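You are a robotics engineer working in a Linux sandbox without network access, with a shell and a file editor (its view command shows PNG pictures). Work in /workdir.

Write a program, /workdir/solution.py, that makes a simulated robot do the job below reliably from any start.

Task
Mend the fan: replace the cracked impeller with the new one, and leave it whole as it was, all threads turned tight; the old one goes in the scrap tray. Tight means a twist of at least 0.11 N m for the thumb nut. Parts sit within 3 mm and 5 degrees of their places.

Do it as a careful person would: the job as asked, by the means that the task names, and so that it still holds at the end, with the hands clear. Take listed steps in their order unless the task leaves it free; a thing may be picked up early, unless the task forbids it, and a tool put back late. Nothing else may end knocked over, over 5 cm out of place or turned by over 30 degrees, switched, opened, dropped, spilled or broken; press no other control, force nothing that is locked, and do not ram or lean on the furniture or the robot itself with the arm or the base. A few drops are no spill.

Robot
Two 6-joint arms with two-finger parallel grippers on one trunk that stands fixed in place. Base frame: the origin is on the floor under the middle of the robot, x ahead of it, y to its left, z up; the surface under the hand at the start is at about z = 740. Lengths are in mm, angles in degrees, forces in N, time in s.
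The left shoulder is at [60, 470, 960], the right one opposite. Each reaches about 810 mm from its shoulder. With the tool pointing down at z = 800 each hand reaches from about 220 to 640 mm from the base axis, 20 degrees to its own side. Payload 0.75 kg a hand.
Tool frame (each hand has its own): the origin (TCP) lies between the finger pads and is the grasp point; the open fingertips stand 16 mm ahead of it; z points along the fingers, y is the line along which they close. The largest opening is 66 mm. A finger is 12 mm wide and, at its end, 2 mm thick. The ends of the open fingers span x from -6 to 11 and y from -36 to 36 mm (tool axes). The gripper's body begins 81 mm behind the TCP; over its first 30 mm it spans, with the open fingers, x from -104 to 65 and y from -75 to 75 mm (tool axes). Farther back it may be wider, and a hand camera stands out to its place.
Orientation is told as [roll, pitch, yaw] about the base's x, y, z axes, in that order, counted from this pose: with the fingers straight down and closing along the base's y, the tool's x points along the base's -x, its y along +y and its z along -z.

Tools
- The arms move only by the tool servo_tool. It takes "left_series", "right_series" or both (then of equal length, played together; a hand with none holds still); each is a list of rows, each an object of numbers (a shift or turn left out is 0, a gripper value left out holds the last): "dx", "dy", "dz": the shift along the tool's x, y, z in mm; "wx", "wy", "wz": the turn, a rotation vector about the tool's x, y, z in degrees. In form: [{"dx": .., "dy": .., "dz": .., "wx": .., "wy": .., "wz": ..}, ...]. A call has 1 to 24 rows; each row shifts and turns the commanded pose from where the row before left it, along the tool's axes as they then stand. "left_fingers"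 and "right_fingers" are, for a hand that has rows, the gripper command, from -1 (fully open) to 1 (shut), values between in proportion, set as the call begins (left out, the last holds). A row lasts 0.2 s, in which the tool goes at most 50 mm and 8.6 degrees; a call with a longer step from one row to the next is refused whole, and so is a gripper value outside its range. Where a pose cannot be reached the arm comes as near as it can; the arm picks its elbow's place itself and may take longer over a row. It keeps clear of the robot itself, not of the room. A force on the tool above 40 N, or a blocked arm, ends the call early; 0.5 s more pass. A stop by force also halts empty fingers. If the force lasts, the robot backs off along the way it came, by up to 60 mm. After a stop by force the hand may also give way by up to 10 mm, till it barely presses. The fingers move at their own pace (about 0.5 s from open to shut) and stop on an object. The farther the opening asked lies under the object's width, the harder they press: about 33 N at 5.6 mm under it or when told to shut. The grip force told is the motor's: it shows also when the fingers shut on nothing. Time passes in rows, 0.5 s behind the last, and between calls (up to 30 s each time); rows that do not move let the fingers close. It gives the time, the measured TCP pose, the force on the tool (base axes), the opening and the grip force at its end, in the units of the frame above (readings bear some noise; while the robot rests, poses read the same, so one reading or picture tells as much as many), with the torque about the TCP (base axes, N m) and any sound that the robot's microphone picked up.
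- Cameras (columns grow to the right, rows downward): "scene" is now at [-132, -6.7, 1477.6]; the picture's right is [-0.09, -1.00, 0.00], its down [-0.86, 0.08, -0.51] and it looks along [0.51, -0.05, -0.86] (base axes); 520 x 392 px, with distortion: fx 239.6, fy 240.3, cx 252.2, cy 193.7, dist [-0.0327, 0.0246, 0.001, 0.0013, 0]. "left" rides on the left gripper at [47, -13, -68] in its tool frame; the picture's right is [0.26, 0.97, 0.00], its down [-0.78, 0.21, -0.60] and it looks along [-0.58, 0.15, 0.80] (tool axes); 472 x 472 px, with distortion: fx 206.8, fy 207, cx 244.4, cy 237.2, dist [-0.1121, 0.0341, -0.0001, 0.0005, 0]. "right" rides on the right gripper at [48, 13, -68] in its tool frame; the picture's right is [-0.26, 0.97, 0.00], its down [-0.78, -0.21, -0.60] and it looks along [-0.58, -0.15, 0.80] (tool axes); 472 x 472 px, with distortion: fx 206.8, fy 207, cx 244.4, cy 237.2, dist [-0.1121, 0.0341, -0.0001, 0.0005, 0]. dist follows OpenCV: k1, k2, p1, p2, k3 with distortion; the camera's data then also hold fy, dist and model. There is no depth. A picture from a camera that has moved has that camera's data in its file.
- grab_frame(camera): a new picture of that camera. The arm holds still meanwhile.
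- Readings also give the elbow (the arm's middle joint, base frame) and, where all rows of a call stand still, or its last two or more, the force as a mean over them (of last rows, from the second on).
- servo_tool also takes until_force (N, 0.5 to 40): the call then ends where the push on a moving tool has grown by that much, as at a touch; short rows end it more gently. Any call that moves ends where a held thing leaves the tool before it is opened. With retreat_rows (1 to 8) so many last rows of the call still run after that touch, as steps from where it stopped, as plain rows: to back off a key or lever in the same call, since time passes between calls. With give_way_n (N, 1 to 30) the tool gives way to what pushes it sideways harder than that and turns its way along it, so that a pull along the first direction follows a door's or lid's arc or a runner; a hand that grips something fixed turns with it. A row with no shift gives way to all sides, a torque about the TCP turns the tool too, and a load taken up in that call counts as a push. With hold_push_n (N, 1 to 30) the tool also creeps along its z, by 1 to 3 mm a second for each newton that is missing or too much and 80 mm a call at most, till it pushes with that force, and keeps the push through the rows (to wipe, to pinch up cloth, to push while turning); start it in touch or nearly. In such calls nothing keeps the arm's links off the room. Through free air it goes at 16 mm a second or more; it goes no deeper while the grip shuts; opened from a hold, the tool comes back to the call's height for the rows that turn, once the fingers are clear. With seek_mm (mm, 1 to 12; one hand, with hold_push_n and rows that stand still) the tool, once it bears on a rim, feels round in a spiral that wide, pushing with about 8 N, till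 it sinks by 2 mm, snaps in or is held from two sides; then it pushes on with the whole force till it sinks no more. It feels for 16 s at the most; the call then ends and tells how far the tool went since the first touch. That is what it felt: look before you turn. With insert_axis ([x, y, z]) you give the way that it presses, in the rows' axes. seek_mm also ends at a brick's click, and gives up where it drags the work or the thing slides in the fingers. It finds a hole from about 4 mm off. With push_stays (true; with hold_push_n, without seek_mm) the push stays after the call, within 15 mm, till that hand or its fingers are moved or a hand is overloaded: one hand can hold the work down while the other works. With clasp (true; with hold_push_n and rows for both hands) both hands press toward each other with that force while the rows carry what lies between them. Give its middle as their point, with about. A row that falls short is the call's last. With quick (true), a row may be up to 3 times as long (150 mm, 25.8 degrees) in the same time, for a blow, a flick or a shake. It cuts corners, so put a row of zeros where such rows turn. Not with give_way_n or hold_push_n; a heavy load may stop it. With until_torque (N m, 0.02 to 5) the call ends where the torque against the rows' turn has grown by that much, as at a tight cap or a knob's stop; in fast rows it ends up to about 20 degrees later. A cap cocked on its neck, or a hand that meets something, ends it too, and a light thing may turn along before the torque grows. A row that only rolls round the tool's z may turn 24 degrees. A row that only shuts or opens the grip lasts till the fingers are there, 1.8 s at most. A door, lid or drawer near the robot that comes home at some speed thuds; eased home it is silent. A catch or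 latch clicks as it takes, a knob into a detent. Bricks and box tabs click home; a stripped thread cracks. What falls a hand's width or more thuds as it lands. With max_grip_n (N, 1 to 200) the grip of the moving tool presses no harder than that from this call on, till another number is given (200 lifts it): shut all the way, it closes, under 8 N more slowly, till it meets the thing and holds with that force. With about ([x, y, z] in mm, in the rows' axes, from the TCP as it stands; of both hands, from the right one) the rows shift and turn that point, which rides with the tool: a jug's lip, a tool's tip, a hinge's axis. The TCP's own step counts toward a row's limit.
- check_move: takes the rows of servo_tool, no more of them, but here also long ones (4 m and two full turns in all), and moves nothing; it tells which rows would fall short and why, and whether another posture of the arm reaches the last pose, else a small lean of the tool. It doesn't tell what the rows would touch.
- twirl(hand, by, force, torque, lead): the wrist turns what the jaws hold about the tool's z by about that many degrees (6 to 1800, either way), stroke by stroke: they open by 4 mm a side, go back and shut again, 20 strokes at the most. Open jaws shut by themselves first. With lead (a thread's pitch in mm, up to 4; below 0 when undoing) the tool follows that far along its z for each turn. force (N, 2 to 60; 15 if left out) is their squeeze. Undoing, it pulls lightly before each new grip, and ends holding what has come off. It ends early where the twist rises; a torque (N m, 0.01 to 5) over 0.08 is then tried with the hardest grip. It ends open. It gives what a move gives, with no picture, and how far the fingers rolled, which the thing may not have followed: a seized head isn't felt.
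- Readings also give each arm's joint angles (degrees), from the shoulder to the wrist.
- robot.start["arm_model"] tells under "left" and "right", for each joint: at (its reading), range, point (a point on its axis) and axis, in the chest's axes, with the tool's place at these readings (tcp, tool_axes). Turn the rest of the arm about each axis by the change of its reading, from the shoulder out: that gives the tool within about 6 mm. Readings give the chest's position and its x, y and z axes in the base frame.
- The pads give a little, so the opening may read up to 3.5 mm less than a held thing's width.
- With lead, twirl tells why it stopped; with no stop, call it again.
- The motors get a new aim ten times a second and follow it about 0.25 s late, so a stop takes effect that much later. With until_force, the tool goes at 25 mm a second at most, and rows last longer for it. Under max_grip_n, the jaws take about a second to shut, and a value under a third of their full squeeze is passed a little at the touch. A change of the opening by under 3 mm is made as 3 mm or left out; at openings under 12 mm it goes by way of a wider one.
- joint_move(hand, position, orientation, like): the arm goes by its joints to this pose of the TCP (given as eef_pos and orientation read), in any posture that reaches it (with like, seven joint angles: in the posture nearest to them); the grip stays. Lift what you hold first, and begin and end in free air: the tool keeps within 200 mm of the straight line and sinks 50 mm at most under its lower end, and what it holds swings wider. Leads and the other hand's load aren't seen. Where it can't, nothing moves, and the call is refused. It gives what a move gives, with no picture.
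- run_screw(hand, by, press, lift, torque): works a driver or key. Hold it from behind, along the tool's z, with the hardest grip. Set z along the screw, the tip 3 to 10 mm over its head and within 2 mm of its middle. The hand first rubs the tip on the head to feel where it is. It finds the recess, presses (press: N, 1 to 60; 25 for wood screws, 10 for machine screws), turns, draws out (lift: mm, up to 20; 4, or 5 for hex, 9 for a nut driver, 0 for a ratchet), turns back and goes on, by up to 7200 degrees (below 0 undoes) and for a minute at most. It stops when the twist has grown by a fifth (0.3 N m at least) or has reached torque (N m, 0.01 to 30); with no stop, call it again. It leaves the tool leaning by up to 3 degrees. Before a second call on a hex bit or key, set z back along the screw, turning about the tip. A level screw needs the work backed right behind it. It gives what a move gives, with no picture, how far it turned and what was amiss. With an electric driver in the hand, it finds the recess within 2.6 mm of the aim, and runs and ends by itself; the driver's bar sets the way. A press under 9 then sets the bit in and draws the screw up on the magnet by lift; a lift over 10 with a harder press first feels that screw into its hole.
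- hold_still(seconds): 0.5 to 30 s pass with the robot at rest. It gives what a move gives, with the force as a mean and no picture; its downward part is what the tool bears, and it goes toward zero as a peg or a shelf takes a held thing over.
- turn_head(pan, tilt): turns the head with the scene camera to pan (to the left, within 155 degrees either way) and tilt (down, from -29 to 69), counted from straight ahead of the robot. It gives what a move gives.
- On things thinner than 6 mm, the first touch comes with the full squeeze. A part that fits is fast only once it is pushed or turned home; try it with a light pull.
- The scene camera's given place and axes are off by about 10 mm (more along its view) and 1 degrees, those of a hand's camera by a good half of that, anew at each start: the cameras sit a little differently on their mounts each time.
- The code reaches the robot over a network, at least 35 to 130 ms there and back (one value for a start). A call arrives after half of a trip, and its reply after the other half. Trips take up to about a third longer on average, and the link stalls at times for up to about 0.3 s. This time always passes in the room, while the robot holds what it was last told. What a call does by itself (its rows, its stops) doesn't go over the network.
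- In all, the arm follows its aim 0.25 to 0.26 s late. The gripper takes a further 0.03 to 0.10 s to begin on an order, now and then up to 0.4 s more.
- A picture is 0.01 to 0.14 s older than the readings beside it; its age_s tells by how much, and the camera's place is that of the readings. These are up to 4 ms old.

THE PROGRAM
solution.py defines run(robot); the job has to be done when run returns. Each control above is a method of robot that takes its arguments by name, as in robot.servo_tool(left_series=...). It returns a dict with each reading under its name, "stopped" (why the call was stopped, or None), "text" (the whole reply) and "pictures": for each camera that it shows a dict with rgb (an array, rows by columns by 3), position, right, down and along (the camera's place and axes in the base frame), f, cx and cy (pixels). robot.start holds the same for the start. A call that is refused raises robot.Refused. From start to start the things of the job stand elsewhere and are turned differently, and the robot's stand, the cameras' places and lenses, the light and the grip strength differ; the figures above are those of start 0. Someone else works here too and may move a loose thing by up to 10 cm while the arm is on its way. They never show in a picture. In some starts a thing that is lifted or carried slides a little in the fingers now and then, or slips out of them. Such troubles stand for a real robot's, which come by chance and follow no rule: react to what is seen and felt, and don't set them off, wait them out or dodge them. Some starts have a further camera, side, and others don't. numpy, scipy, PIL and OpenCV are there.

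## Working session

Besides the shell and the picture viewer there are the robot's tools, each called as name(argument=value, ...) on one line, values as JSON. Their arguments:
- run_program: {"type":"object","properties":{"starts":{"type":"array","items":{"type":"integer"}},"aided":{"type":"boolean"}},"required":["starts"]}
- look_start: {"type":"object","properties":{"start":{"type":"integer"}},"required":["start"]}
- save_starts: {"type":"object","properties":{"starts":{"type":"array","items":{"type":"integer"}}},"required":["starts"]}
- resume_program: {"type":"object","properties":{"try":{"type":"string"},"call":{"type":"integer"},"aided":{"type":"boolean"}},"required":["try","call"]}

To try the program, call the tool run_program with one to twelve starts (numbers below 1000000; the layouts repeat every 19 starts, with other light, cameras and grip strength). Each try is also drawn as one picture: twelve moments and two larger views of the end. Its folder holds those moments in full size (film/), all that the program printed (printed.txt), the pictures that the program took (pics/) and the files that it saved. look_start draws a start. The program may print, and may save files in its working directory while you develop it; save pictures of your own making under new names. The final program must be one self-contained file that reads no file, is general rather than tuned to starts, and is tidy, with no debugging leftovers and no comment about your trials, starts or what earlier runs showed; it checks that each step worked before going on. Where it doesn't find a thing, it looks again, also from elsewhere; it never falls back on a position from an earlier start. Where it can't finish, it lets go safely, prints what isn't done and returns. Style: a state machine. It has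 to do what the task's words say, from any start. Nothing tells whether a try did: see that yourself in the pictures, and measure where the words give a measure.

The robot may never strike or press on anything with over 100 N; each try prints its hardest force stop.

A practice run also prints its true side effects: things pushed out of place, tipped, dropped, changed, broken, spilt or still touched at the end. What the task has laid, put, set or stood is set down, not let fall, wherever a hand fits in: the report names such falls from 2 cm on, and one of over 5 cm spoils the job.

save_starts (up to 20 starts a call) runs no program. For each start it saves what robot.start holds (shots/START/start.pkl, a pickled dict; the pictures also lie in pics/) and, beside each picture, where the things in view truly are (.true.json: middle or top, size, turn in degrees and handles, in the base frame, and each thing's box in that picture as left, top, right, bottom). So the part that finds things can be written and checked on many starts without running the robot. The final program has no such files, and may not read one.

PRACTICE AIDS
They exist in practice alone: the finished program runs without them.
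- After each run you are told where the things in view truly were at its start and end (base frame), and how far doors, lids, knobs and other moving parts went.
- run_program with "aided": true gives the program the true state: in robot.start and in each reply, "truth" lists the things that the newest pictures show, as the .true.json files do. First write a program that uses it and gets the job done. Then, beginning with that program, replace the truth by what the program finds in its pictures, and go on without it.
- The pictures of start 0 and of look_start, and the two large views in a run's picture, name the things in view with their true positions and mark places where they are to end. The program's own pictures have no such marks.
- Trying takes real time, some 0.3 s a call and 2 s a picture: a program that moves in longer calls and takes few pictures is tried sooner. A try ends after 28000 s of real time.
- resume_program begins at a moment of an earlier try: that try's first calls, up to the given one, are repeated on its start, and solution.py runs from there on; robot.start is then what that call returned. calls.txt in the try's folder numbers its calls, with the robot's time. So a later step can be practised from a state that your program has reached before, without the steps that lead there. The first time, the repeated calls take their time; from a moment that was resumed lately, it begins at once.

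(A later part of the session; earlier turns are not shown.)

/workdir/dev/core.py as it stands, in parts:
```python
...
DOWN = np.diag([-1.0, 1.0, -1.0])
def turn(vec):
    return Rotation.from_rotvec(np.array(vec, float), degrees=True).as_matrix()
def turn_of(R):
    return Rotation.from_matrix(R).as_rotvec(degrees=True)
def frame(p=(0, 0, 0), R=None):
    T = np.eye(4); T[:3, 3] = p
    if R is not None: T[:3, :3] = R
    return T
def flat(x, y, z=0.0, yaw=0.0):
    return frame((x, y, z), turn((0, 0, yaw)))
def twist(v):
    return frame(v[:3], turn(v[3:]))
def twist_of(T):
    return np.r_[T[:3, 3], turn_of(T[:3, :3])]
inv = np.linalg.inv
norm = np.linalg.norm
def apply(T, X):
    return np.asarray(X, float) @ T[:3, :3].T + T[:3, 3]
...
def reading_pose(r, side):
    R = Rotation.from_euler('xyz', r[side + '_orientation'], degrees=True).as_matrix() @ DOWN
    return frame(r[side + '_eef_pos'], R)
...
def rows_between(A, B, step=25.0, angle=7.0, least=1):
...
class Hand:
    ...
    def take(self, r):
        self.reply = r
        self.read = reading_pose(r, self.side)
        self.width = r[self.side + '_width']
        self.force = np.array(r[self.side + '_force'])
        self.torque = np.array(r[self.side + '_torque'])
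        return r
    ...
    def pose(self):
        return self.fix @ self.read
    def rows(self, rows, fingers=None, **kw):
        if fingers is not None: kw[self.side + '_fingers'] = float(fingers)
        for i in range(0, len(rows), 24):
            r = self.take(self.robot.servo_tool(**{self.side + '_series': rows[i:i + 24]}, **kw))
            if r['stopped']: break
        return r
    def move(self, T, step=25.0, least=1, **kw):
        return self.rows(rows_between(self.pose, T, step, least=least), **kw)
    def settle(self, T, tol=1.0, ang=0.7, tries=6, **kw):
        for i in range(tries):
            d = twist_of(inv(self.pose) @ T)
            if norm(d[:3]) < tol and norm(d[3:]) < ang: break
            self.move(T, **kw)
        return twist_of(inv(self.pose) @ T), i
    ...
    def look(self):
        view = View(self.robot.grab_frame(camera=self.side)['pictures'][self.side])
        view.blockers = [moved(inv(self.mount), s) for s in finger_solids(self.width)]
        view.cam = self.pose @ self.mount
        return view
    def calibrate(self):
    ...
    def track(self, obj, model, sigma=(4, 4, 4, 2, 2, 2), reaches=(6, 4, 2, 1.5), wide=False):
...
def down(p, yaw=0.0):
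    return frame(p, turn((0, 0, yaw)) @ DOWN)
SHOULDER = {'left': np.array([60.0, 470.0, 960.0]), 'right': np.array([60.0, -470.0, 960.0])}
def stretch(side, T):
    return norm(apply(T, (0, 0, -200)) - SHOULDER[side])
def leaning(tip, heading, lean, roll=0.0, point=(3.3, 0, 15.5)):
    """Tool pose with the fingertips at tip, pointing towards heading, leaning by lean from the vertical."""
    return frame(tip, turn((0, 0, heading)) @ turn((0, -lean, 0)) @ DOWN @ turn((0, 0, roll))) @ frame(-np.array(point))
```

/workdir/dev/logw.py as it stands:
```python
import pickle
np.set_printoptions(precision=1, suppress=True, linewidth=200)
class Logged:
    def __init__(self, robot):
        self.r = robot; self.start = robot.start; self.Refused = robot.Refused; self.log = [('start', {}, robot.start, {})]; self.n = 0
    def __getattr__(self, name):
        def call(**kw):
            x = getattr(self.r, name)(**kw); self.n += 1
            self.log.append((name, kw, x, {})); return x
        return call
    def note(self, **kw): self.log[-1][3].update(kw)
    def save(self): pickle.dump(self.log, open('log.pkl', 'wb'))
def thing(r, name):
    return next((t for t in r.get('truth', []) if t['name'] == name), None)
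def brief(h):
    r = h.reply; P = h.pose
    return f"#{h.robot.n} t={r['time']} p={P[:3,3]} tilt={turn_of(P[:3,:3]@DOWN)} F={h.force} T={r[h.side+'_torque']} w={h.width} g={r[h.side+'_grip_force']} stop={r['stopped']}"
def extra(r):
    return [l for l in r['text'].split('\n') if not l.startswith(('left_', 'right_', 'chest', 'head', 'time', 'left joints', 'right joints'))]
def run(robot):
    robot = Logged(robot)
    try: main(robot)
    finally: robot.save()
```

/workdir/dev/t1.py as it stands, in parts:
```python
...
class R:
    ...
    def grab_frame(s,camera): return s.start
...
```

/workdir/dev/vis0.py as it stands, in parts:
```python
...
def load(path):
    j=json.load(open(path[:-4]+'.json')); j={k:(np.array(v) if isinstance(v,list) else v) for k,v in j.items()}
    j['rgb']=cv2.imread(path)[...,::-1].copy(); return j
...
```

View /tmp/b.png

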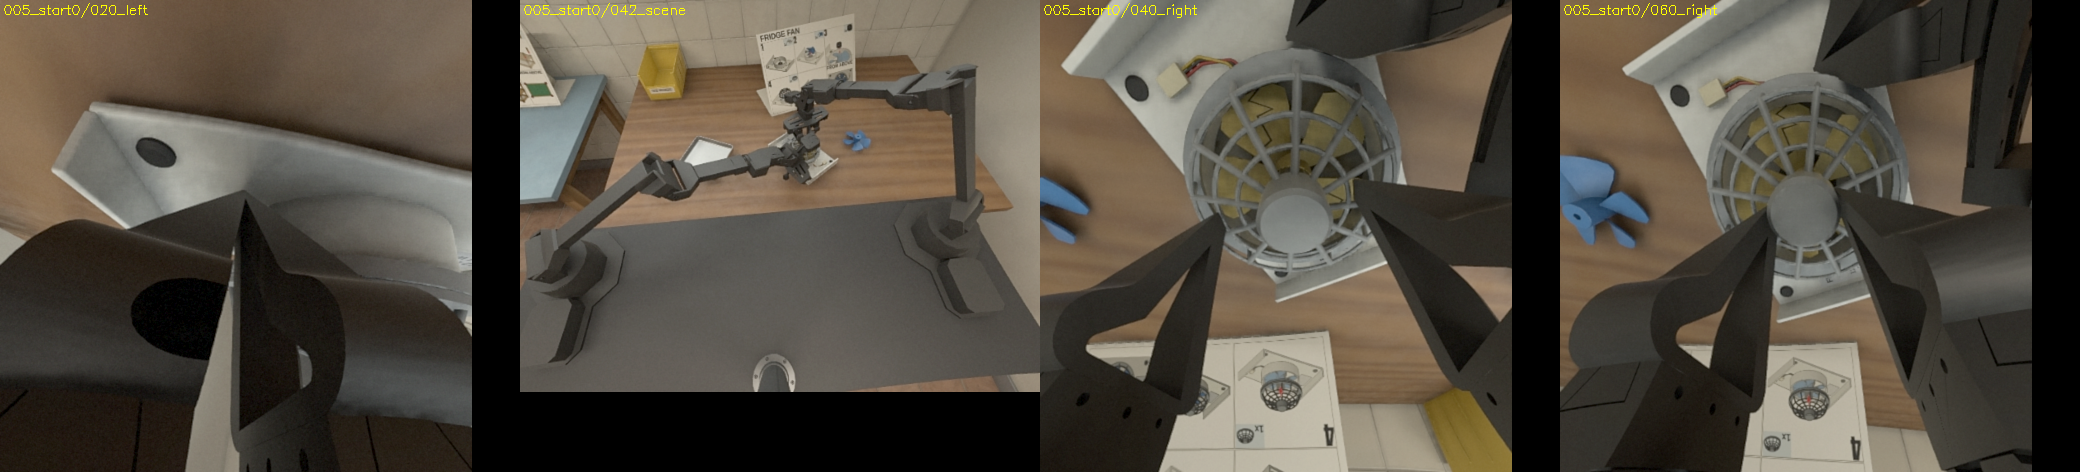

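```bash
cd /workdir/dev; cat > x3.py <<'EOF'
def tr(r): return [(t['name'][4:8],*[int(v) for v in t['centre']],int(t['yaw']),t['tilt']) for t in r['truth'] if t['name'] in('fan housing','fan guard')]
def sh(h,r): print(f"#{h.robot.n} z={h.pose[2,3]:.1f} rot={turn_of(h.pose[:3,:3]@DOWN)} F={h.force} Tz={h.torque[2]} w={h.width}",r['stopped'] or '',extra(r) or '',tr(r))
def main(robot):
    h=Hand(robot,'right'); t=thing(robot.start,'fan housing'); H=flat(*t['centre'][:2],740,t['yaw']); c=H[:3,3]
    h.calibrate()
    h.move(down(c+[0,0,170],20)); 
    h.track(H,closed_fan_edges,(15,15,10,4,4,4),(10,8,5,3,2,1.5),wide=True)
    h.settle(down(c+[0,0,115],20)); h.track(H,closed_fan_edges)
    G=down(c+[0,0,89+15-14],20)@frame((-1,0,0))
    h.settle(G); h.track(H,closed_fan_edges)
    r=h.rows([{}]*4,fingers=1); sh(h,r)
    r=h.rows([{'dz':2}]*4); sh(h,r)
    for i in range(6):
        r=h.rows([{'wz':-3}]*2); sh(h,r)
    h.look()
    for i in range(8):
        r=h.rows([{'wz':3}]*3); sh(h,r)
    h.look()
EOF
cat core.py logw.py x3.py > ../solution.py
```

```text
(no output)
```

run_program(starts=[0], aided=true)

```text
start 0: the program ran to its end; ended at 32 s after 35 calls; force stops 0; side effects: fan guard is still touched; picture: runs/006_start0/film.png
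truly, at the start (base frame, mm): fan housing middle [441.0, -162.0, 768.0], turned -146.0 degrees; new impeller middle [499.0, -401.0, 756.0], turned -47.0 degrees; thumb nut middle [441.0, -162.0, 797.0], turned -146.0 degrees; fan guard middle [441.0, -162.0, 801.0], turned -146.0 degrees; cracked impeller middle [440.0, -163.0, 774.0], turned -146.0 degrees; fan scrap top [470.0, 188.0, 744.0], turned -116.0 degrees; scrap tray middle [470.0, 188.0, 752.0], turned -116.0 degrees
truly, at the end (base frame, mm): fan housing middle [441.0, -162.0, 768.0], turned -146.0 degrees; new impeller middle [499.0, -401.0, 756.0], turned -47.0 degrees; thumb nut middle [441.0, -162.0, 797.0], turned -146.0 degrees; fan guard middle [441.0, -162.0, 801.0], turned -156.0 degrees; cracked impeller middle [440.0, -163.0, 774.0], turned -146.0 degrees; fan scrap top [470.0, 188.0, 744.0], turned -116.0 degrees; scrap tray middle [470.0, 188.0, 752.0], turned -116.0 degrees; leaflet middle [826.0, -255.0, 873.0], turned -73.0 degrees
#18 z=831.2 rot=[-0.2 -0.4 19.5] F=[3.6 2.4 2. ] Tz=-0.06 w=30.4   [('hous', 441, -162, 768, -146, 0), ('guar', 441, -162, 801, -146, 0)]
#19 z=830.9 rot=[-0.1 -0.4 19.5] F=[-3.9 -3.8 13.9] Tz=-0.08 w=30.4   [('hous', 441, -162, 768, -146, 0), ('guar', 441, -162, 801, -146, 0)]
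#20 z=831.0 rot=[ 0.1 -0.4 22.5] F=[-3.1 -1.9 12.4] Tz=-0.44 w=30.4   [('hous', 441, -162, 768, -146, 0), ('guar', 441, -162, 801, -145, 0)]
#21 z=831.0 rot=[ 0.2 -0.6 27.8] F=[-2.7 -1.3 12.5] Tz=-0.55 w=30.4   [('hous', 441, -162, 768, -146, 0), ('guar', 441, -162, 801, -142, 0)]
#22 z=831.1 rot=[ 0.3 -0.7 33.5] F=[-3.  -1.  12.8] Tz=-0.53 w=30.4   [('hous', 441, -162, 768, -146, 0), ('guar', 441, -162, 801, -139, 0)]
#23 z=831.2 rot=[ 0.3 -0.8 39. ] F=[-1.8 -0.2 10.4] Tz=-0.68 w=30.4   [('hous', 441, -162, 768, -146, 0), ('guar', 441, -162, 801, -135, 0)]
#24 z=831.1 rot=[ 0.4 -1.1 45.8] F=[-0.7  1.3 11.2] Tz=-0.56 w=30.4   [('hous', 441, -162, 768, -146, 0), ('guar', 441, -162, 801, -132, 0)]
#25 z=831.5 rot=[ 0.5 -1.2 52.6] F=[-0.2  2.1  8.8] Tz=-0.46 w=30.4   [('hous', 441, -162, 768, -146, 0), ('guar', 441, -162, 801, -129, 0)]
#27 z=831.6 rot=[ 0.1 -1.3 50.6] F=[ 0.9 -0.7  9.7] Tz=0.59 w=30.7   [('hous', 441, -162, 768, -146, 0), ('guar', 441, -162, 801, -130, 0)]
#28 z=831.6 rot=[-0.  -1.1 41.4] F=[ 1.6 -0.2 11.8] Tz=0.5 w=30.4   [('hous', 441, -162, 768, -146, 0), ('guar', 441, -162, 801, -133, 0)]
#29 z=831.5 rot=[-0.  -1.  32.9] F=[ 0.3 -1.1 10.6] Tz=0.58 w=30.4   [('hous', 441, -162, 768, -146, 0), ('guar', 441, -162, 801, -137, 0)]
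#30 z=831.5 rot=[-0.  -1.1 24.5] F=[ 1.4 -0.6 10.9] Tz=0.73 w=30.4   [('hous', 441, -162, 768, -146, 0), ('guar', 441, -162, 801, -141, 0)]
#31 z=831.4 rot=[-0.2 -1.1 14.6] F=[-2.3 -2.4  7.5] Tz=0.55 w=30.4   [('hous', 441, -162, 768, -146, 0), ('guar', 441, -162, 801, -146, 0)]
#32 z=831.3 rot=[ 0.1 -1.1  4.5] F=[-1.1 -1.5 10.8] Tz=0.38 w=30.4   [('hous', 441, -162, 768, -146, 0), ('guar', 441, -162, 801, -149, 0)]
#33 z=831.3 rot=[ 0.1 -1.  -4. ] F=[-1.8 -4.3  9.6] Tz=0.47 w=30.4   [('hous', 441, -162, 768, -146, 0), ('guar', 441, -162, 801, -152, 0)]
#34 z=831.1 rot=[  0.2  -1.  -11.7] F=[-1.4 -2.9 15.6] Tz=0.63 w=30.4   [('hous', 441, -162, 768, -146, 0), ('guar', 441, -162, 801, -156, 0)]
```

```bash
cd /workdir/dev; cat > x4.py <<'EOF'
def main(robot):
    h=Hand(robot,'right'); g=Hand(robot,'left')
    g.move(down((330,110,930),0))
    h.move(leaning((330,-130,990),90,55)); h.look()
    g.move(down((330,110,930),-90)); h.look()
    g.rows([{}]*3,fingers=1); h.look()
    g.move(down((330,110,930),-150)); h.look()
EOF
cat core.py logw.py x4.py > ../solution.py
```

```text
(no output)
```

run_program(starts=[0], aided=true)

```text
start 0: the program ran to its end; ended at 13 s after 9 calls; force stops 0; side effects: none; picture: runs/007_start0/film.png
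truly, at the start (base frame, mm): fan housing middle [441.0, -162.0, 768.0], turned -146.0 degrees; new impeller middle [499.0, -401.0, 756.0], turned -47.0 degrees; thumb nut middle [441.0, -162.0, 797.0], turned -146.0 degrees; fan guard middle [441.0, -162.0, 801.0], turned -146.0 degrees; cracked impeller middle [440.0, -163.0, 774.0], turned -146.0 degrees; fan scrap top [470.0, 188.0, 744.0], turned -116.0 degrees; scrap tray middle [470.0, 188.0, 752.0], turned -116.0 degrees
truly, at the end (base frame, mm): fan housing middle [441.0, -162.0, 768.0], turned -146.0 degrees; new impeller middle [499.0, -401.0, 756.0], turned -47.0 degrees; fan guard middle [441.0, -162.0, 801.0], turned -146.0 degrees; cracked impeller middle [440.0, -163.0, 774.0], turned -146.0 degrees; fan scrap top [470.0, 188.0, 744.0], turned -116.0 degrees; scrap tray middle [470.0, 188.0, 752.0], turned -116.0 degrees
```

```bash
cd /workdir; P=runs/007_start0/pics; python3 dev/mont.py $(ls $P/*_right.png | tail -4) -c 4 -s 1.3 --crop 100 120 400 472 -r -g 0.55 -o /tmp/b.png
```

```text
(no output)
```

View /tmp/b.png

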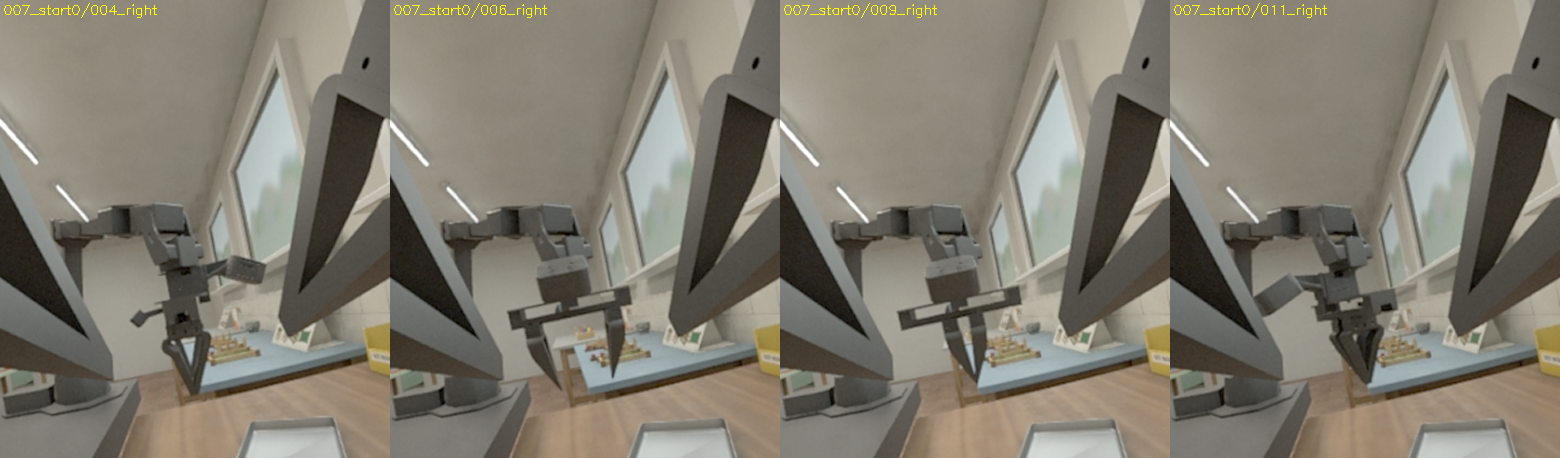

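```bash
cd /workdir/dev; cat >> core.py <<'EOF'
UPPER, UPPER_RISE, FORE, WRIST = 305.84, 78.78, 300.0, 200.0
MIRROR = {'left': np.array([-1, 1, 1, -1, 1, -1]), 'right': np.ones(6)}
TOOL_ON_WRIST = np.array([[0.0, 0, 1], [0, 1, 0], [-1, 0, 0]])
def forward(side, q):
    """Tool pose and Jacobian (mm and rad per rad)."""
    q = np.array(q, float) * MIRROR[side]
    links = ((2, (0, 0, 0)), (1, (59.5, 0, 300.0)), (1, (FORE, 0, 0)), (0, (0, 0, 0)), (1, (0, 0, 0)), (0, (WRIST, 0, 0)))
    T = frame(SHOULDER[side]); axes = []; points = []
    for angle, (axis, link) in zip(q - (0, 0, 90, 0, 0, 0), links):
        axes.append(T[:3, axis]); points.append(T[:3, 3])
        T = T @ frame(R=turn(np.eye(3)[axis] * angle)) @ frame(link)
    axes = np.array(axes) * MIRROR[side][:, None]
    return T @ frame(R=TOOL_ON_WRIST), np.vstack([np.cross(axes, T[:3, 3] - np.array(points)).T, axes.T])
def inverse(side, T):
    w = apply(T, (0, 0, -WRIST)) - SHOULDER[side]
    d = min(norm(w), UPPER + FORE - 1e-3)
    rise = np.degrees(np.arctan2(w[2], np.hypot(w[0], w[1])))
    q1 = np.degrees(np.arctan2(w[1], w[0]))
    upper = rise + np.degrees(np.arccos((UPPER ** 2 + d * d - FORE ** 2) / (2 * UPPER * d)))
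    fore = rise - np.degrees(np.arccos((FORE ** 2 + d * d - UPPER ** 2) / (2 * FORE * d)))
    q2 = UPPER_RISE - upper
    R = (turn((0, 0, q1)) @ turn((0, -fore, 0))).T @ T[:3, :3] @ TOOL_ON_WRIST.T
    return np.r_[q1, q2, 90 - fore - q2, Rotation.from_matrix(R).as_euler('XYX', degrees=True)] * MIRROR[side]
def joints(r, side):
    return np.delete(np.array(r[side + '_joint angles'], float), 2)
EOF
cat > k1.py <<'EOF'
exec(open('core.py').read()); exec(open('logw.py').read())
import sys
np.set_printoptions(precision=2)
for side in ('right','left'):
    E=[];D=[];TAU=[];DQ=[]
    for run_ in sys.argv[1:]:
        L=pickle.load(open(f'../runs/{run_}/log.pkl','rb')); cmd=reading_pose(L[0][2],side); qp=joints(L[0][2],side)
        for name,kw,r,_ in L:
            if name!='servo_tool': continue
            if 'hold_push_n' in kw and side+'_series' in kw: break
            if side+'_series' not in kw: continue
            for row in kw[side+'_series']: cmd=cmd@twist(np.array([row.get(k,0) for k in ('dx','dy','dz','wx','wy','wz')],float))
            q=joints(r,side); T,J=forward(side,q); E.append(twist_of(inv(T)@reading_pose(r,side)))
            D.append(inverse(side,cmd)-q); TAU.append(-J.T@np.r_[np.array(r[side+'_force'])/1000,r[side+'_torque']]); DQ.append(q-qp); qp=q
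    E,D,TAU,DQ=map(np.array,(E,D,TAU,DQ)); print(side,len(E),'fk',E.mean(0),E.std(0))
    for j in range(6):
        A=np.c_[np.radians(D[:,j]),np.ones(len(D))]; c=np.linalg.lstsq(A,TAU[:,j],rcond=None)[0]
        print(j,'kp,off',c,'res',(TAU[:,j]-A@c).std().round(3),'sd',TAU[:,j].std().round(3))
    if side=='right':
        for d,t,q in list(zip(D,TAU,DQ))[:19]: print(q,d,t)
EOF
python3 k1.py 004_start0 005_start0 006_start0 007_start0
```

```text
right 83 fk [-0.13  0.04 -0.22  0.   -0.04  0.05] [0.25 0.27 0.28 0.05 0.05 0.06]
0 kp,off [69.06 -0.06] res 0.312 sd 1.687
1 kp,off [158.87   2.23] res 1.64 sd 3.81
2 kp,off [154.19   0.78] res 1.108 sd 1.987
3 kp,off [62.75 -0.6 ] res 0.194 sd 0.545
4 kp,off [68.91  0.46] res 0.605 sd 0.948
5 kp,off [8.53 0.03] res 0.046 sd 0.239
[ 31.2  30.2 -27.2  -0.1  -3.6  31.5] [-0.05  0.35 -0.48  0.2  -0.18 -0.15] [ 0.11 -0.39 -1.55  0.03 -1.    0.03]
[ 0.4  2.8  3.2 -1.2 -7.6  3.2] [ 0.2   0.49  0.03 -0.   -0.26  0.48] [ 0.06  1.09  0.64 -0.04 -0.02 -0.  ]
[ 0.4  0.1  0.6 -0.6 -0.3  1.3] [ 0.04  0.38  0.08  0.48 -0.03 -0.4 ] [ 0.06  0.58  0.52  0.    0.09 -0.03]
[ 0.   2.1  1.4  0.3 -3.2 -0.5] [-0.05  0.28  0.37  0.67 -0.41 -0.66] [ 0.37  0.81  0.43  0.14 -0.06 -0.02]
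[-0.1  1.8  0.2  0.  -1.9 -0.4] [-0.29 -0.    0.43  0.86 -0.47 -0.7 ] [0.3  0.19 0.24 0.17 0.04 0.05]
[-0.2  0.   0.3  0.3 -0.6 -0.7] [-0.33 -0.31  0.29  0.69  0.01 -0.04] [ 0.15  0.67  1.23  0.1   0.59 -0.01]
[0.  0.  0.  0.1 0.3 1. ] [-0.32 -0.63  0.07  0.45  0.21 -0.5 ] [-0.55  1.06  0.88 -0.3   0.34 -0.05]
[ 0.   0.   0.   0.   0.1 -0.3] [-0.33 -0.86 -0.3   0.27  0.43 -0.57] [-0.54  0.41  1.43 -0.29  0.86 -0.04]
[-0.1  0.  -0.4 -0.2  0.8 -0.2] [-0.23 -1.1  -0.19  0.29 -0.25 -0.42] [ 0.19 -1.05 -1.03 -0.05 -0.29 -0.06]
[ 0.  -0.1  0.  -0.2 -0.6  0. ] [-0.11 -1.26  0.04  0.48 -0.45 -0.33] [-0.34 -0.83 -0.1  -0.15  0.2  -0.02]
[0.  0.  0.  0.  0.  0.2] [ 0.08 -1.51  0.25  0.63 -0.49 -0.28] [ 0.26 -0.29  0.6   0.07  0.5  -0.03]
[0.  0.  0.  0.2 0.  0. ] [ 0.27 -1.77  0.52  0.58 -0.59 -0.13] [-0.07 -0.26  1.1   0.04  0.85  0.02]
[ 0.1 -0.3  0.2  0.  -0.1  0. ] [ 0.38 -1.68  0.57  0.49 -0.56 -0.04] [ 0.32 -0.33  1.63  0.21  1.28  0.05]
[ 0.2 -0.2  0.5 -0.2 -0.6  0.1] [ 0.27 -1.37  0.17  0.51  0.01 -0.02] [ 0.47  0.21  2.06  0.1   1.39 -0.04]
[ 0.  -0.1  0.1 -0.1  0.   0. ] [ 0.27 -1.27  0.07  0.61  0.01 -0.02] [-0.26  0.28  1.28 -0.11  0.82  0.01]
[ 0.  -0.1  0.   0.   0.1  0.4] [ 0.28 -1.65 -0.14  0.62  0.59 -0.42] [-0.19  0.19  1.83 -0.07  1.44 -0.02]
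[ 0.1 -0.2  0.1  0.1  1.1  0. ] [ 0.19 -1.91 -0.46  0.52  0.18 -0.43] [ 0.16 -0.97  0.38  0.12  0.76  0.03]
[ 0.  -0.1 -0.1  0.   0.5  0. ] [ 0.2  -2.27 -0.59  0.53  0.37 -0.43] [-0.02 -3.49 -0.63 -0.04  1.03 -0.  ]
[ 0.  -0.4 -0.2  0.   0.9  0. ] [ 0.21 -2.32 -0.65  0.54  0.17 -0.44] [ 0.1  -3.49 -1.51  0.03  0.41  0.01]
left 17 fk [ 0.04  0.03 -0.18 -0.01 -0.03 -0.05] [0.27 0.39 0.3  0.04 0.06 0.05]
0 kp,off [45.21 -0.02] res 0.306 sd 0.324
1 kp,off [ 0.67 -0.  ] res 0.794 sd 0.794
2 kp,off [68.16  0.19] res 0.967 sd 1.294
3 kp,off [-1.35 -0.02] res 0.061 sd 0.061
4 kp,off [6.09 0.27] res 0.932 sd 0.934
5 kp,off [-1.23  0.  ] res 0.02 sd 0.02
```

```bash
cd /workdir/dev; cat > x5.py <<'EOF'
def main(robot):
    h=Hand(robot,'right')
    h.move(down((400,-330,860),0))
    for i in range(3): h.rows([{}]*2)
    for d in (-1,)*8+(1,)*12+(-1,)*6: h.rows([{'dz':d}])
    for i in range(3): h.rows([{}]*2)
    for d in (1,)*6+(-1,)*10: h.rows([{'dx':d}])
    for d in (1,)*6+(-1,)*10: h.rows([{'dy':d}])
    for d in (-40,0,0,40,0,0,-10,10,-5,5): h.rows([{'dz':d/2}]*2)
EOF
cat core.py logw.py x5.py > ../solution.py
cat > k2.py <<'EOF'
exec(open('core.py').read()); exec(open('logw.py').read())
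import sys
np.set_printoptions(precision=2,formatter={'float':lambda x:f'{x:5.2f}'})
side='right'
L=pickle.load(open(f'../runs/{sys.argv[1]}/log.pkl','rb')); cmd=reading_pose(L[0][2],side); qp=joints(L[0][2],side)
for name,kw,r,_ in L:
    if name!='servo_tool' or side+'_series' not in kw: continue
    for row in kw[side+'_series']: cmd=cmd@twist(np.array([row.get(k,0) for k in ('dx','dy','dz','wx','wy','wz')],float))
    q=joints(r,side); T,J=forward(side,q)
    tau=-J.T@np.r_[np.array(r[side+'_force'])/1000,r[side+'_torque']]
    print(str(kw[side+'_series'][0])[1:11].ljust(10),(cmd[:3,3]-r[side+'_eef_pos']).round(1).tolist(),(inverse(side,cmd)-q)[[0,1,2,4]],tau[[0,1,2,4]].round(1).tolist(),(q-qp)[[0,1,2,4]].round(1).tolist()); qp=q
EOF
```

```text
(no output)
```

run_program(starts=[0], aided=true)

```text
start 0: the program ran to its end; ended at 63 s after 75 calls; force stops 0; side effects: none; picture: runs/008_start0/film.png
truly, at the start (base frame, mm): fan housing middle [441.0, -162.0, 768.0], turned -146.0 degrees; new impeller middle [499.0, -401.0, 756.0], turned -47.0 degrees; thumb nut middle [441.0, -162.0, 797.0], turned -146.0 degrees; fan guard middle [441.0, -162.0, 801.0], turned -146.0 degrees; cracked impeller middle [440.0, -163.0, 774.0], turned -146.0 degrees; fan scrap top [470.0, 188.0, 744.0], turned -116.0 degrees; scrap tray middle [470.0, 188.0, 752.0], turned -116.0 degrees
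truly, at the end (base frame, mm): fan housing middle [441.0, -162.0, 768.0], turned -146.0 degrees; new impeller middle [499.0, -401.0, 756.0], turned -47.0 degrees; thumb nut middle [441.0, -162.0, 797.0], turned -146.0 degrees; fan guard middle [441.0, -162.0, 801.0], turned -146.0 degrees; cracked impeller middle [440.0, -163.0, 774.0], turned -146.0 degrees; fan scrap top [470.0, 188.0, 744.0], turned -116.0 degrees; scrap tray middle [470.0, 188.0, 752.0], turned -116.0 degrees; leaflet middle [826.0, -255.0, 873.0], turned -73.0 degrees
```

```bash
cd /workdir/dev; python3 k2.py 008_start0 | sed 's/, /,/g; s/-0\.0\b/0/g; s/\b0\.0\b/0/g' | sed -n '1,33p;66,80p'
```

```text
'dx': 0.06 [-1.2,1.2,-5.2] [ 0.18  0.62  0.18 -0.40] [0,0.6,0.8,0.2] [14.4,13.3,9.7,-24.3]
}          [-1.1,1.3,-4.4] [ 0.18  0.62 -0.02 -0.10] [-0.1,0.2,-0.1,0] [0,0,0.2,-0.3]
}          [-0.9,1.4,-4.3] [ 0.18  0.62 -0.02 -0.20] [0,-0.2,-0.3,0] [0,0,0,0.1]
}          [-0.8,1.4,-4.2] [ 0.08  0.62 -0.02 -0.20] [0.2,-0.1,-0.1,0] [0.1,0,0,0]
'dz': -1}  [-0.8,1.4,-3.1] [ 0.08  0.51 -0.08 -0.02] [-0.1,0.3,-0.2,-0.2] [0,0,0,0]
'dz': -1}  [-0.8,1.4,-2.1] [ 0.08  0.39 -0.15  0.16] [0.2,-0.2,-0.6,-0.2] [0,0,0,0]
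'dz': -1}  [0.1,2.0,-0.9] [ 0.08  0.28 -0.22  0.14] [0.2,0.1,-0.4,-0.2] [0,0,0,0.2]
'dz': -1}  [0.4,2.1,0.1] [ 0.08  0.17 -0.28  0.11] [0.2,0.3,0.2,0.1] [0,0,0,0.2]
'dz': -1}  [1.4,1.9,1.1] [ 0.08  0.06 -0.35  0.09] [0,-0.1,-0.7,-0.3] [0,0,0,0.2]
'dz': -1}  [1.6,1.9,1.6] [ 0.08 -0.06 -0.32 -0.03] [-0.3,-0.5,-1.4,-0.6] [0,0,-0.1,0.3]
'dz': -1}  [1.5,2.0,2.4] [ 0.08 -0.17 -0.28  0.05] [0.2,-0.4,-0.8,-0.3] [0,0,-0.1,0.1]
'dz': -1}  [2.0,2.1,3.2] [ 0.08 -0.28 -0.35  0.03] [0.3,-0.8,-1.0,-0.2] [0,0,0,0.2]
'dz': 1}   [1.8,2.1,2.1] [ 0.08 -0.17 -0.28 -0.15] [-0.1,-0.7,-1.2,-0.4] [0,0,0,0]
'dz': 1}   [1.6,2.0,1.0] [-0.02 -0.06 -0.22 -0.33] [0.1,-0.1,-0.5,-0.4] [0.1,0,0,0]
'dz': 1}   [1.2,1.8,-0.1] [-0.02  0.06 -0.05 -0.41] [0.2,-0.3,-1.1,-0.6] [0,0,-0.1,-0.1]
'dz': 1}   [0.6,1.6,-1.3] [-0.02  0.17  0.02 -0.39] [0,-0.3,-0.8,-0.5] [0,0,0,-0.2]
'dz': 1}   [-0.3,1.3,-2.4] [-0.02  0.28  0.08 -0.36] [0.2,0.5,0.1,-0.2] [0,0,0,-0.2]
'dz': 1}   [-1.3,0.3,-2.8] [-0.02  0.29  0.15 -0.24] [0.3,0.5,0.3,-0.1] [0,0.1,0,-0.3]
'dz': 1}   [-1.4,0.3,-3.6] [-0.02  0.41  0.22 -0.32] [0.2,0.2,-0.3,-0.3] [0,0,0,-0.1]
'dz': 1}   [-1.6,0.1,-3.6] [-0.02  0.32  0.28 -0.30] [0,0.5,0.2,-0.2] [0,0.2,0,-0.2]
'dz': 1}   [-2.1,0.2,-3.6] [-0.02  0.33  0.34 -0.28] [-0.5,0.3,0.1,-0.1] [0,0.1,0,-0.2]
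'dz': 1}   [-2.0,0.1,-3.9] [-0.02  0.35  0.41 -0.35] [0.4,0.4,0.1,-0.1] [0,0.1,0,-0.1]
'dz': 1}   [-2.4,0,-4.6] [-0.02  0.46  0.37 -0.33] [0.1,0.9,0.7,0] [0,0,0.1,-0.2]
'dz': 1}   [-2.0,0,-4.6] [-0.02  0.48  0.23 -0.21] [0,0.7,0.8,0.1] [0,0.1,0.2,-0.3]
'dz': -1}  [-1.7,0,-2.9] [-0.02  0.26  0.17 -0.03] [0,0.2,0,-0.2] [0,0.1,0,0]
'dz': -1}  [-1.6,0,-1.8] [-0.02  0.15  0.11  0.15] [0,0.2,0.3,0.2] [0,0,0,0]
'dz': -1}  [-1.0,0.2,-0.6] [-0.02  0.03  0.04  0.22] [-0.1,0.3,0,0] [0,0,0,0.1]
'dz': -1}  [-0.3,0.5,0.2] [-0.02 -0.08 -0.02  0.10] [0.4,-0.1,-0.3,-0.1] [0,0,0,0.3]
'dz': -1}  [0.2,1.0,1.2] [-0.02 -0.19 -0.08  0.08] [0.1,-0.3,-0.3,0] [0,0,0,0.2]
'dz': -1}  [0.7,1.2,2.1] [-0.02 -0.31 -0.15  0.16] [0.1,-0.2,0.2,0.3] [0,0,0,0.1]
}          [0.7,1.2,2.0] [-0.02 -0.31 -0.15  0.16] [0.3,0.1,0.4,0.3] [0,0,0,0]
}          [0.7,1.2,2.0] [-0.02 -0.21 -0.15  0.06] [-0.1,0,0.3,0.2] [0,-0.1,0,0.1]
}          [0.7,1.2,1.9] [-0.02 -0.21 -0.15  0.06] [0.3,-0.2,0.1,0.2] [0,0,0,0]
'dz': -20. [3.8,1.5,8.8] [-0.23 -0.84 -0.76  0.30] [0.2,-0.6,-0.3,0.1] [0,-3.5,-2.1,6.9]
'dz': 0} [3.6,1.4,8.3] [-0.23 -0.84 -0.66  0.30] [0.1,-1.0,-0.5,0.2] [0,0,-0.1,0]
'dz': 0} [3.5,1.3,7.9] [-0.23 -0.84 -0.56  0.20] [0,-0.9,-0.3,0.3] [0,0,-0.1,0.1]
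'dz': 20.0 [-2.1,-0.9,-2.5] [-0.23  0.13  0.23  0.14] [0.1,0.7,0.6,0.1] [0,3.1,2.3,-7.1]
'dz': 0} [-2.0,-0.9,-1.6] [-0.23  0.13  0.23  0.24] [-0.1,0.9,0.9,0.2] [0,0,0,-0.1]
'dz': 0} [-1.9,-0.8,-1.4] [-0.23  0.03  0.13  0.24] [0,0.4,0.5,0.1] [0,0.1,0.1,0]
'dz': -5.0 [3.2,1.1,8.2] [-0.23 -0.96 -0.55  0.41] [0,-0.5,-0.2,0.2] [0,-0.1,0,1.6]
'dz': 5.0} [-0.2,-0.3,-1.5] [-0.23  0.13  0.23 -0.26] [-0.2,0.4,0.4,0] [0,0,-0.1,-1.1]
'dz': -2.5 [0.8,0.4,3.3] [-0.23 -0.42 -0.10  0.22] [-0.1,-0.4,-0.2,0.1] [0,0,0,0.4]
'dz': 2.5} [-0.4,-0.3,-1.6] [-0.23  0.13  0.23 -0.36] [0,0,-0.3,-0.2] [0,0,0,-0.3]
```

```bash
cd /workdir/dev; cat >> core.py <<'EOF'
STIFF = np.array([70.0, 110.0, 110.0, 40.0, 40.0, 10.0])
def yield_rows(h, dF, n=3, at=(0, 0, 0)):
    """Rows that raise the force the tool exerts by dF."""
    q = joints(h.reply, h.side); T, J = forward(h.side, q)
    dF = np.array(dF, float)
    tau = J.T @ np.r_[dF / 1000, np.cross(T[:3, :3] @ np.array(at) / 1000, dF)]
    return rows_between(T, forward(h.side, q + np.degrees(tau / STIFF))[0], least=n)
EOF
cat > x6.py <<'EOF'
def tr(r): return [(t['name'][4:8],*[int(v) for v in t['centre']],int(t['yaw']),t['tilt']) for t in r['truth'] if t['name'] in('fan housing','fan guard')]
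def sh(h,r): print(f"#{h.robot.n} p={h.pose[:3,3]} F={h.force} w={h.width} L={r['left_force']}",r['stopped'] or '',extra(r) or '',tr(r))
def main(robot):
    h=Hand(robot,'right'); g=Hand(robot,'left'); t=thing(robot.start,'fan housing'); H=flat(*t['centre'][:2],740,t['yaw']); c=H[:3,3]
    h.calibrate(); g.calibrate()
    tip=apply(H,(60,-40,10.2)); head=np.degrees(np.arctan2(*(tip-SHOULDER['left'])[1::-1]))
    P=leaning(tip,head,33,160); print(stretch('left',P),inverse('left',P))
    up=lambda T,z: frame((0,0,z))@T
    g.move(up(leaning(tip,head,20,80),170),fingers=1)
    g.move(up(P,110))
    print(g.track(H,closed_fan_edges,(15,15,10,4,4,4),(10,8,5,3,2,1.5),wide=True), twist_of(inv(g.read)@g.pose),brief(g))
    g.settle(up(P,50),2,1)
    print(g.track(H,closed_fan_edges), twist_of(inv(g.read)@g.pose))
    g.settle(up(P,5),2,1)
    print(g.track(H,closed_fan_edges), twist_of(inv(g.read)@g.pose), apply(inv(H)@g.pose,(3.3,0,15.5)))
    for want in (8,14,20,26,30,32):
        r=g.rows(yield_rows(g,np.array([0,0,-want])+g.force*[.5,.5,1],at=(3,0,15))); print(g.force,apply(inv(H)@g.pose,(3.3,0,15.5)),tr(r))
    h.take(r)
    h.move(down(c+[0,0,170],20)); 
    h.track(H,closed_fan_edges,(15,15,10,4,4,4),(10,8,5,3,2,1.5),wide=True)
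    h.settle(down(c+[0,0,115],20)); h.track(H,closed_fan_edges)
    G=down(c+[0,0,89+15-14],20)@frame((-2.5,0,0))
    h.settle(G); print(h.track(H,closed_fan_edges),brief(h))
    r=h.rows([{}]*4,fingers=1)
    robot.grab_frame(camera='scene')
    for i in range(12):
        r=h.rows(yield_rows(h,[0,0,3.5])); sh(h,r)
        if i%4==3: h.look()
        if h.pose[2,3]>860: break
EOF
cat core.py logw.py x6.py > ../solution.py
```

```text
(no output)
```

run_program(starts=[0], aided=true)

```text
start 0: the program ran to its end; ended at 44 s after 45 calls; force stops 0; side effects: fan housing is still touched; fan guard is still touched; picture: runs/009_start0/film.png
truly, at the start (base frame, mm): fan housing middle [441.0, -162.0, 768.0], turned -146.0 degrees; new impeller middle [499.0, -401.0, 756.0], turned -47.0 degrees; thumb nut middle [441.0, -162.0, 797.0], turned -146.0 degrees; fan guard middle [441.0, -162.0, 801.0], turned -146.0 degrees; cracked impeller middle [440.0, -163.0, 774.0], turned -146.0 degrees; fan scrap top [470.0, 188.0, 744.0], turned -116.0 degrees; scrap tray middle [470.0, 188.0, 752.0], turned -116.0 degrees
truly, at the end (base frame, mm): fan housing middle [441.0, -161.0, 768.0], turned -146.0 degrees; new impeller middle [499.0, -401.0, 756.0], turned -47.0 degrees; thumb nut middle [441.0, -161.0, 797.0], turned -146.0 degrees; fan guard middle [458.0, -149.0, 838.0], turned -146.0 degrees; cracked impeller middle [440.0, -162.0, 774.0], turned -146.0 degrees; fan scrap top [470.0, 188.0, 744.0], turned -116.0 degrees; scrap tray middle [470.0, 188.0, 752.0], turned -116.0 degrees; leaflet middle [826.0, -255.0, 873.0], turned -73.0 degrees
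584.6372183100544 [  64.1   66.7   41.6   -0.1   38.6 -159.8]
(np.float64(0.88), 115) [ 0.3 -0.4  0.9  2.6 -0.6  3. ] #5 t=8.4 p=[ 360.3 -154.8  871.2] tilt=[-32.1  23.7 129.3] F=[-5.   8.5  0.5] T=[-0.07, -0.05, 0.01] w=0.0 g=23.6 stop=None
(np.float64(0.29), 16) [ 2.2 -2.7  1.3  3.7 -0.9  3.5]
(np.float64(0.21), 9) [ 3.7 -6.7 -0.8  2.9 -1.6  4.1] [ 58.1 -41.1  15.3]
[ 4.6 -7.7 10.2] [ 58.1 -41.1  15. ] [('hous', 441, -162, 768, -146, 0), ('guar', 441, -162, 801, -146, 0)]
[-1.   2.4 19.7] [ 58.  -40.8  14.6] [('hous', 441, -162, 768, -146, 0), ('guar', 441, -162, 801, -146, 0)]
[ 0.8 -2.5 20.5] [ 57.9 -40.8  14.5] [('hous', 441, -162, 768, -146, 0), ('guar', 441, -162, 801, -146, 0)]
[ 5.6 -8.6 30.2] [ 57.8 -40.7  14.3] [('hous', 441, -162, 768, -146, 0), ('guar', 441, -162, 801, -146, 0)]
[-5.3  9.3 32.3] [ 57.8 -40.6  14.3] [('hous', 441, -162, 768, -146, 0), ('guar', 441, -162, 801, -146, 0)]
[-1.7  1.5 30. ] [ 57.9 -40.8  14.4] [('hous', 441, -162, 768, -146, 0), ('guar', 441, -162, 801, -146, 0)]
(np.float64(0.79), 112) #37 t=35.9 p=[ 445.5 -160.   829. ] tilt=[ 0.1 -0.3 19.9] F=[ 2.4  2.3 -0.1] T=[-0.01, 0.09, -0.03] w=66.0 g=0.1 stop=None
#40 p=[ 446.2 -160.1  831.4] F=[1.7 1.6 1.1] w=30.4 L=[0.2, 0.0, 31.3]   [('hous', 441, -162, 768, -146, 0), ('guar', 441, -162, 801, -146, 0)]
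#41 p=[ 446.  -160.1  831.6] F=[ -1.9  -2.3 -15.3] w=30.4 L=[-1.5, 1.8, 34.3]   [('hous', 441, -162, 768, -146, 0), ('guar', 441, -162, 801, -146, 0)]
#42 p=[ 445.8 -160.   832.3] F=[ -3.9  -2.5 -18.7] w=30.4 L=[-2.2, 4.9, 36.6]   [('hous', 441, -162, 769, -146, 0), ('guar', 441, -162, 802, -146, 0)]
#43 p=[ 456.9 -150.4  857. ] F=[ 0.2  0.5 -3.5] w=30.4 L=[-0.1, -0.8, 30.8]  ['heard: pop'] [('hous', 441, -161, 768, -146, 0), ('guar', 453, -152, 826, -146, 3)]
#45 p=[ 461.9 -147.6  869.2] F=[ 0.6  0.6 -3.3] w=30.4 L=[-0.2, -0.8, 32.8]   [('hous', 441, -161, 768, -146, 0), ('guar', 458, -149, 838, -146, 4)]
```

```bash
cd /workdir; head -15 runs/009_start0/printed.txt | cut -c1-220
```

```text
584.6372183100544 [  64.1   66.7   41.6   -0.1   38.6 -159.8]
(np.float64(0.88), 115) [ 0.3 -0.4  0.9  2.6 -0.6  3. ] #5 t=8.4 p=[ 360.3 -154.8  871.2] tilt=[-32.1  23.7 129.3] F=[-5.   8.5  0.5] T=[-0.07, -0.05, 0.01] w=0.0 g=23.6 stop=None
(np.float64(0.29), 16) [ 2.2 -2.7  1.3  3.7 -0.9  3.5]
(np.float64(0.21), 9) [ 3.7 -6.7 -0.8  2.9 -1.6  4.1] [ 58.1 -41.1  15.3]
[ 4.6 -7.7 10.2] [ 58.1 -41.1  15. ] [('hous', 441, -162, 768, -146, 0), ('guar', 441, -162, 801, -146, 0)]
[-1.   2.4 19.7] [ 58.  -40.8  14.6] [('hous', 441, -162, 768, -146, 0), ('guar', 441, -162, 801, -146, 0)]
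[ 0.8 -2.5 20.5] [ 57.9 -40.8  14.5] [('hous', 441, -162, 768, -146, 0), ('guar', 441, -162, 801, -146, 0)]
[ 5.6 -8.6 30.2] [ 57.8 -40.7  14.3] [('hous', 441, -162, 768, -146, 0), ('guar', 441, -162, 801, -146, 0)]
[-5.3  9.3 32.3] [ 57.8 -40.6  14.3] [('hous', 441, -162, 768, -146, 0), ('guar', 441, -162, 801, -146, 0)]
[-1.7  1.5 30. ] [ 57.9 -40.8  14.4] [('hous', 441, -162, 768, -146, 0), ('guar', 441, -162, 801, -146, 0)]
(np.float64(0.79), 112) #37 t=35.9 p=[ 445.5 -160.   829. ] tilt=[ 0.1 -0.3 19.9] F=[ 2.4  2.3 -0.1] T=[-0.01, 0.09, -0.03] w=66.0 g=0.1 stop=None
#40 p=[ 446.2 -160.1  831.4] F=[1.7 1.6 1.1] w=30.4 L=[0.2, 0.0, 31.3]   [('hous', 441, -162, 768, -146, 0), ('guar', 441, -162, 801, -146, 0)]
#41 p=[ 446.  -160.1  831.6] F=[ -1.9  -2.3 -15.3] w=30.4 L=[-1.5, 1.8, 34.3]   [('hous', 441, -162, 768, -146, 0), ('guar', 441, -162, 801, -146, 0)]
#42 p=[ 445.8 -160.   832.3] F=[ -3.9  -2.5 -18.7] w=30.4 L=[-2.2, 4.9, 36.6]   [('hous', 441, -162, 769, -146, 0), ('guar', 441, -162, 802, -146, 0)]
#43 p=[ 456.9 -150.4  857. ] F=[ 0.2  0.5 -3.5] w=30.4 L=[-0.1, -0.8, 30.8]  ['heard: pop'] [('hous', 441, -161, 768, -146, 0), ('guar', 453, -152, 826, -146, 3)]
```

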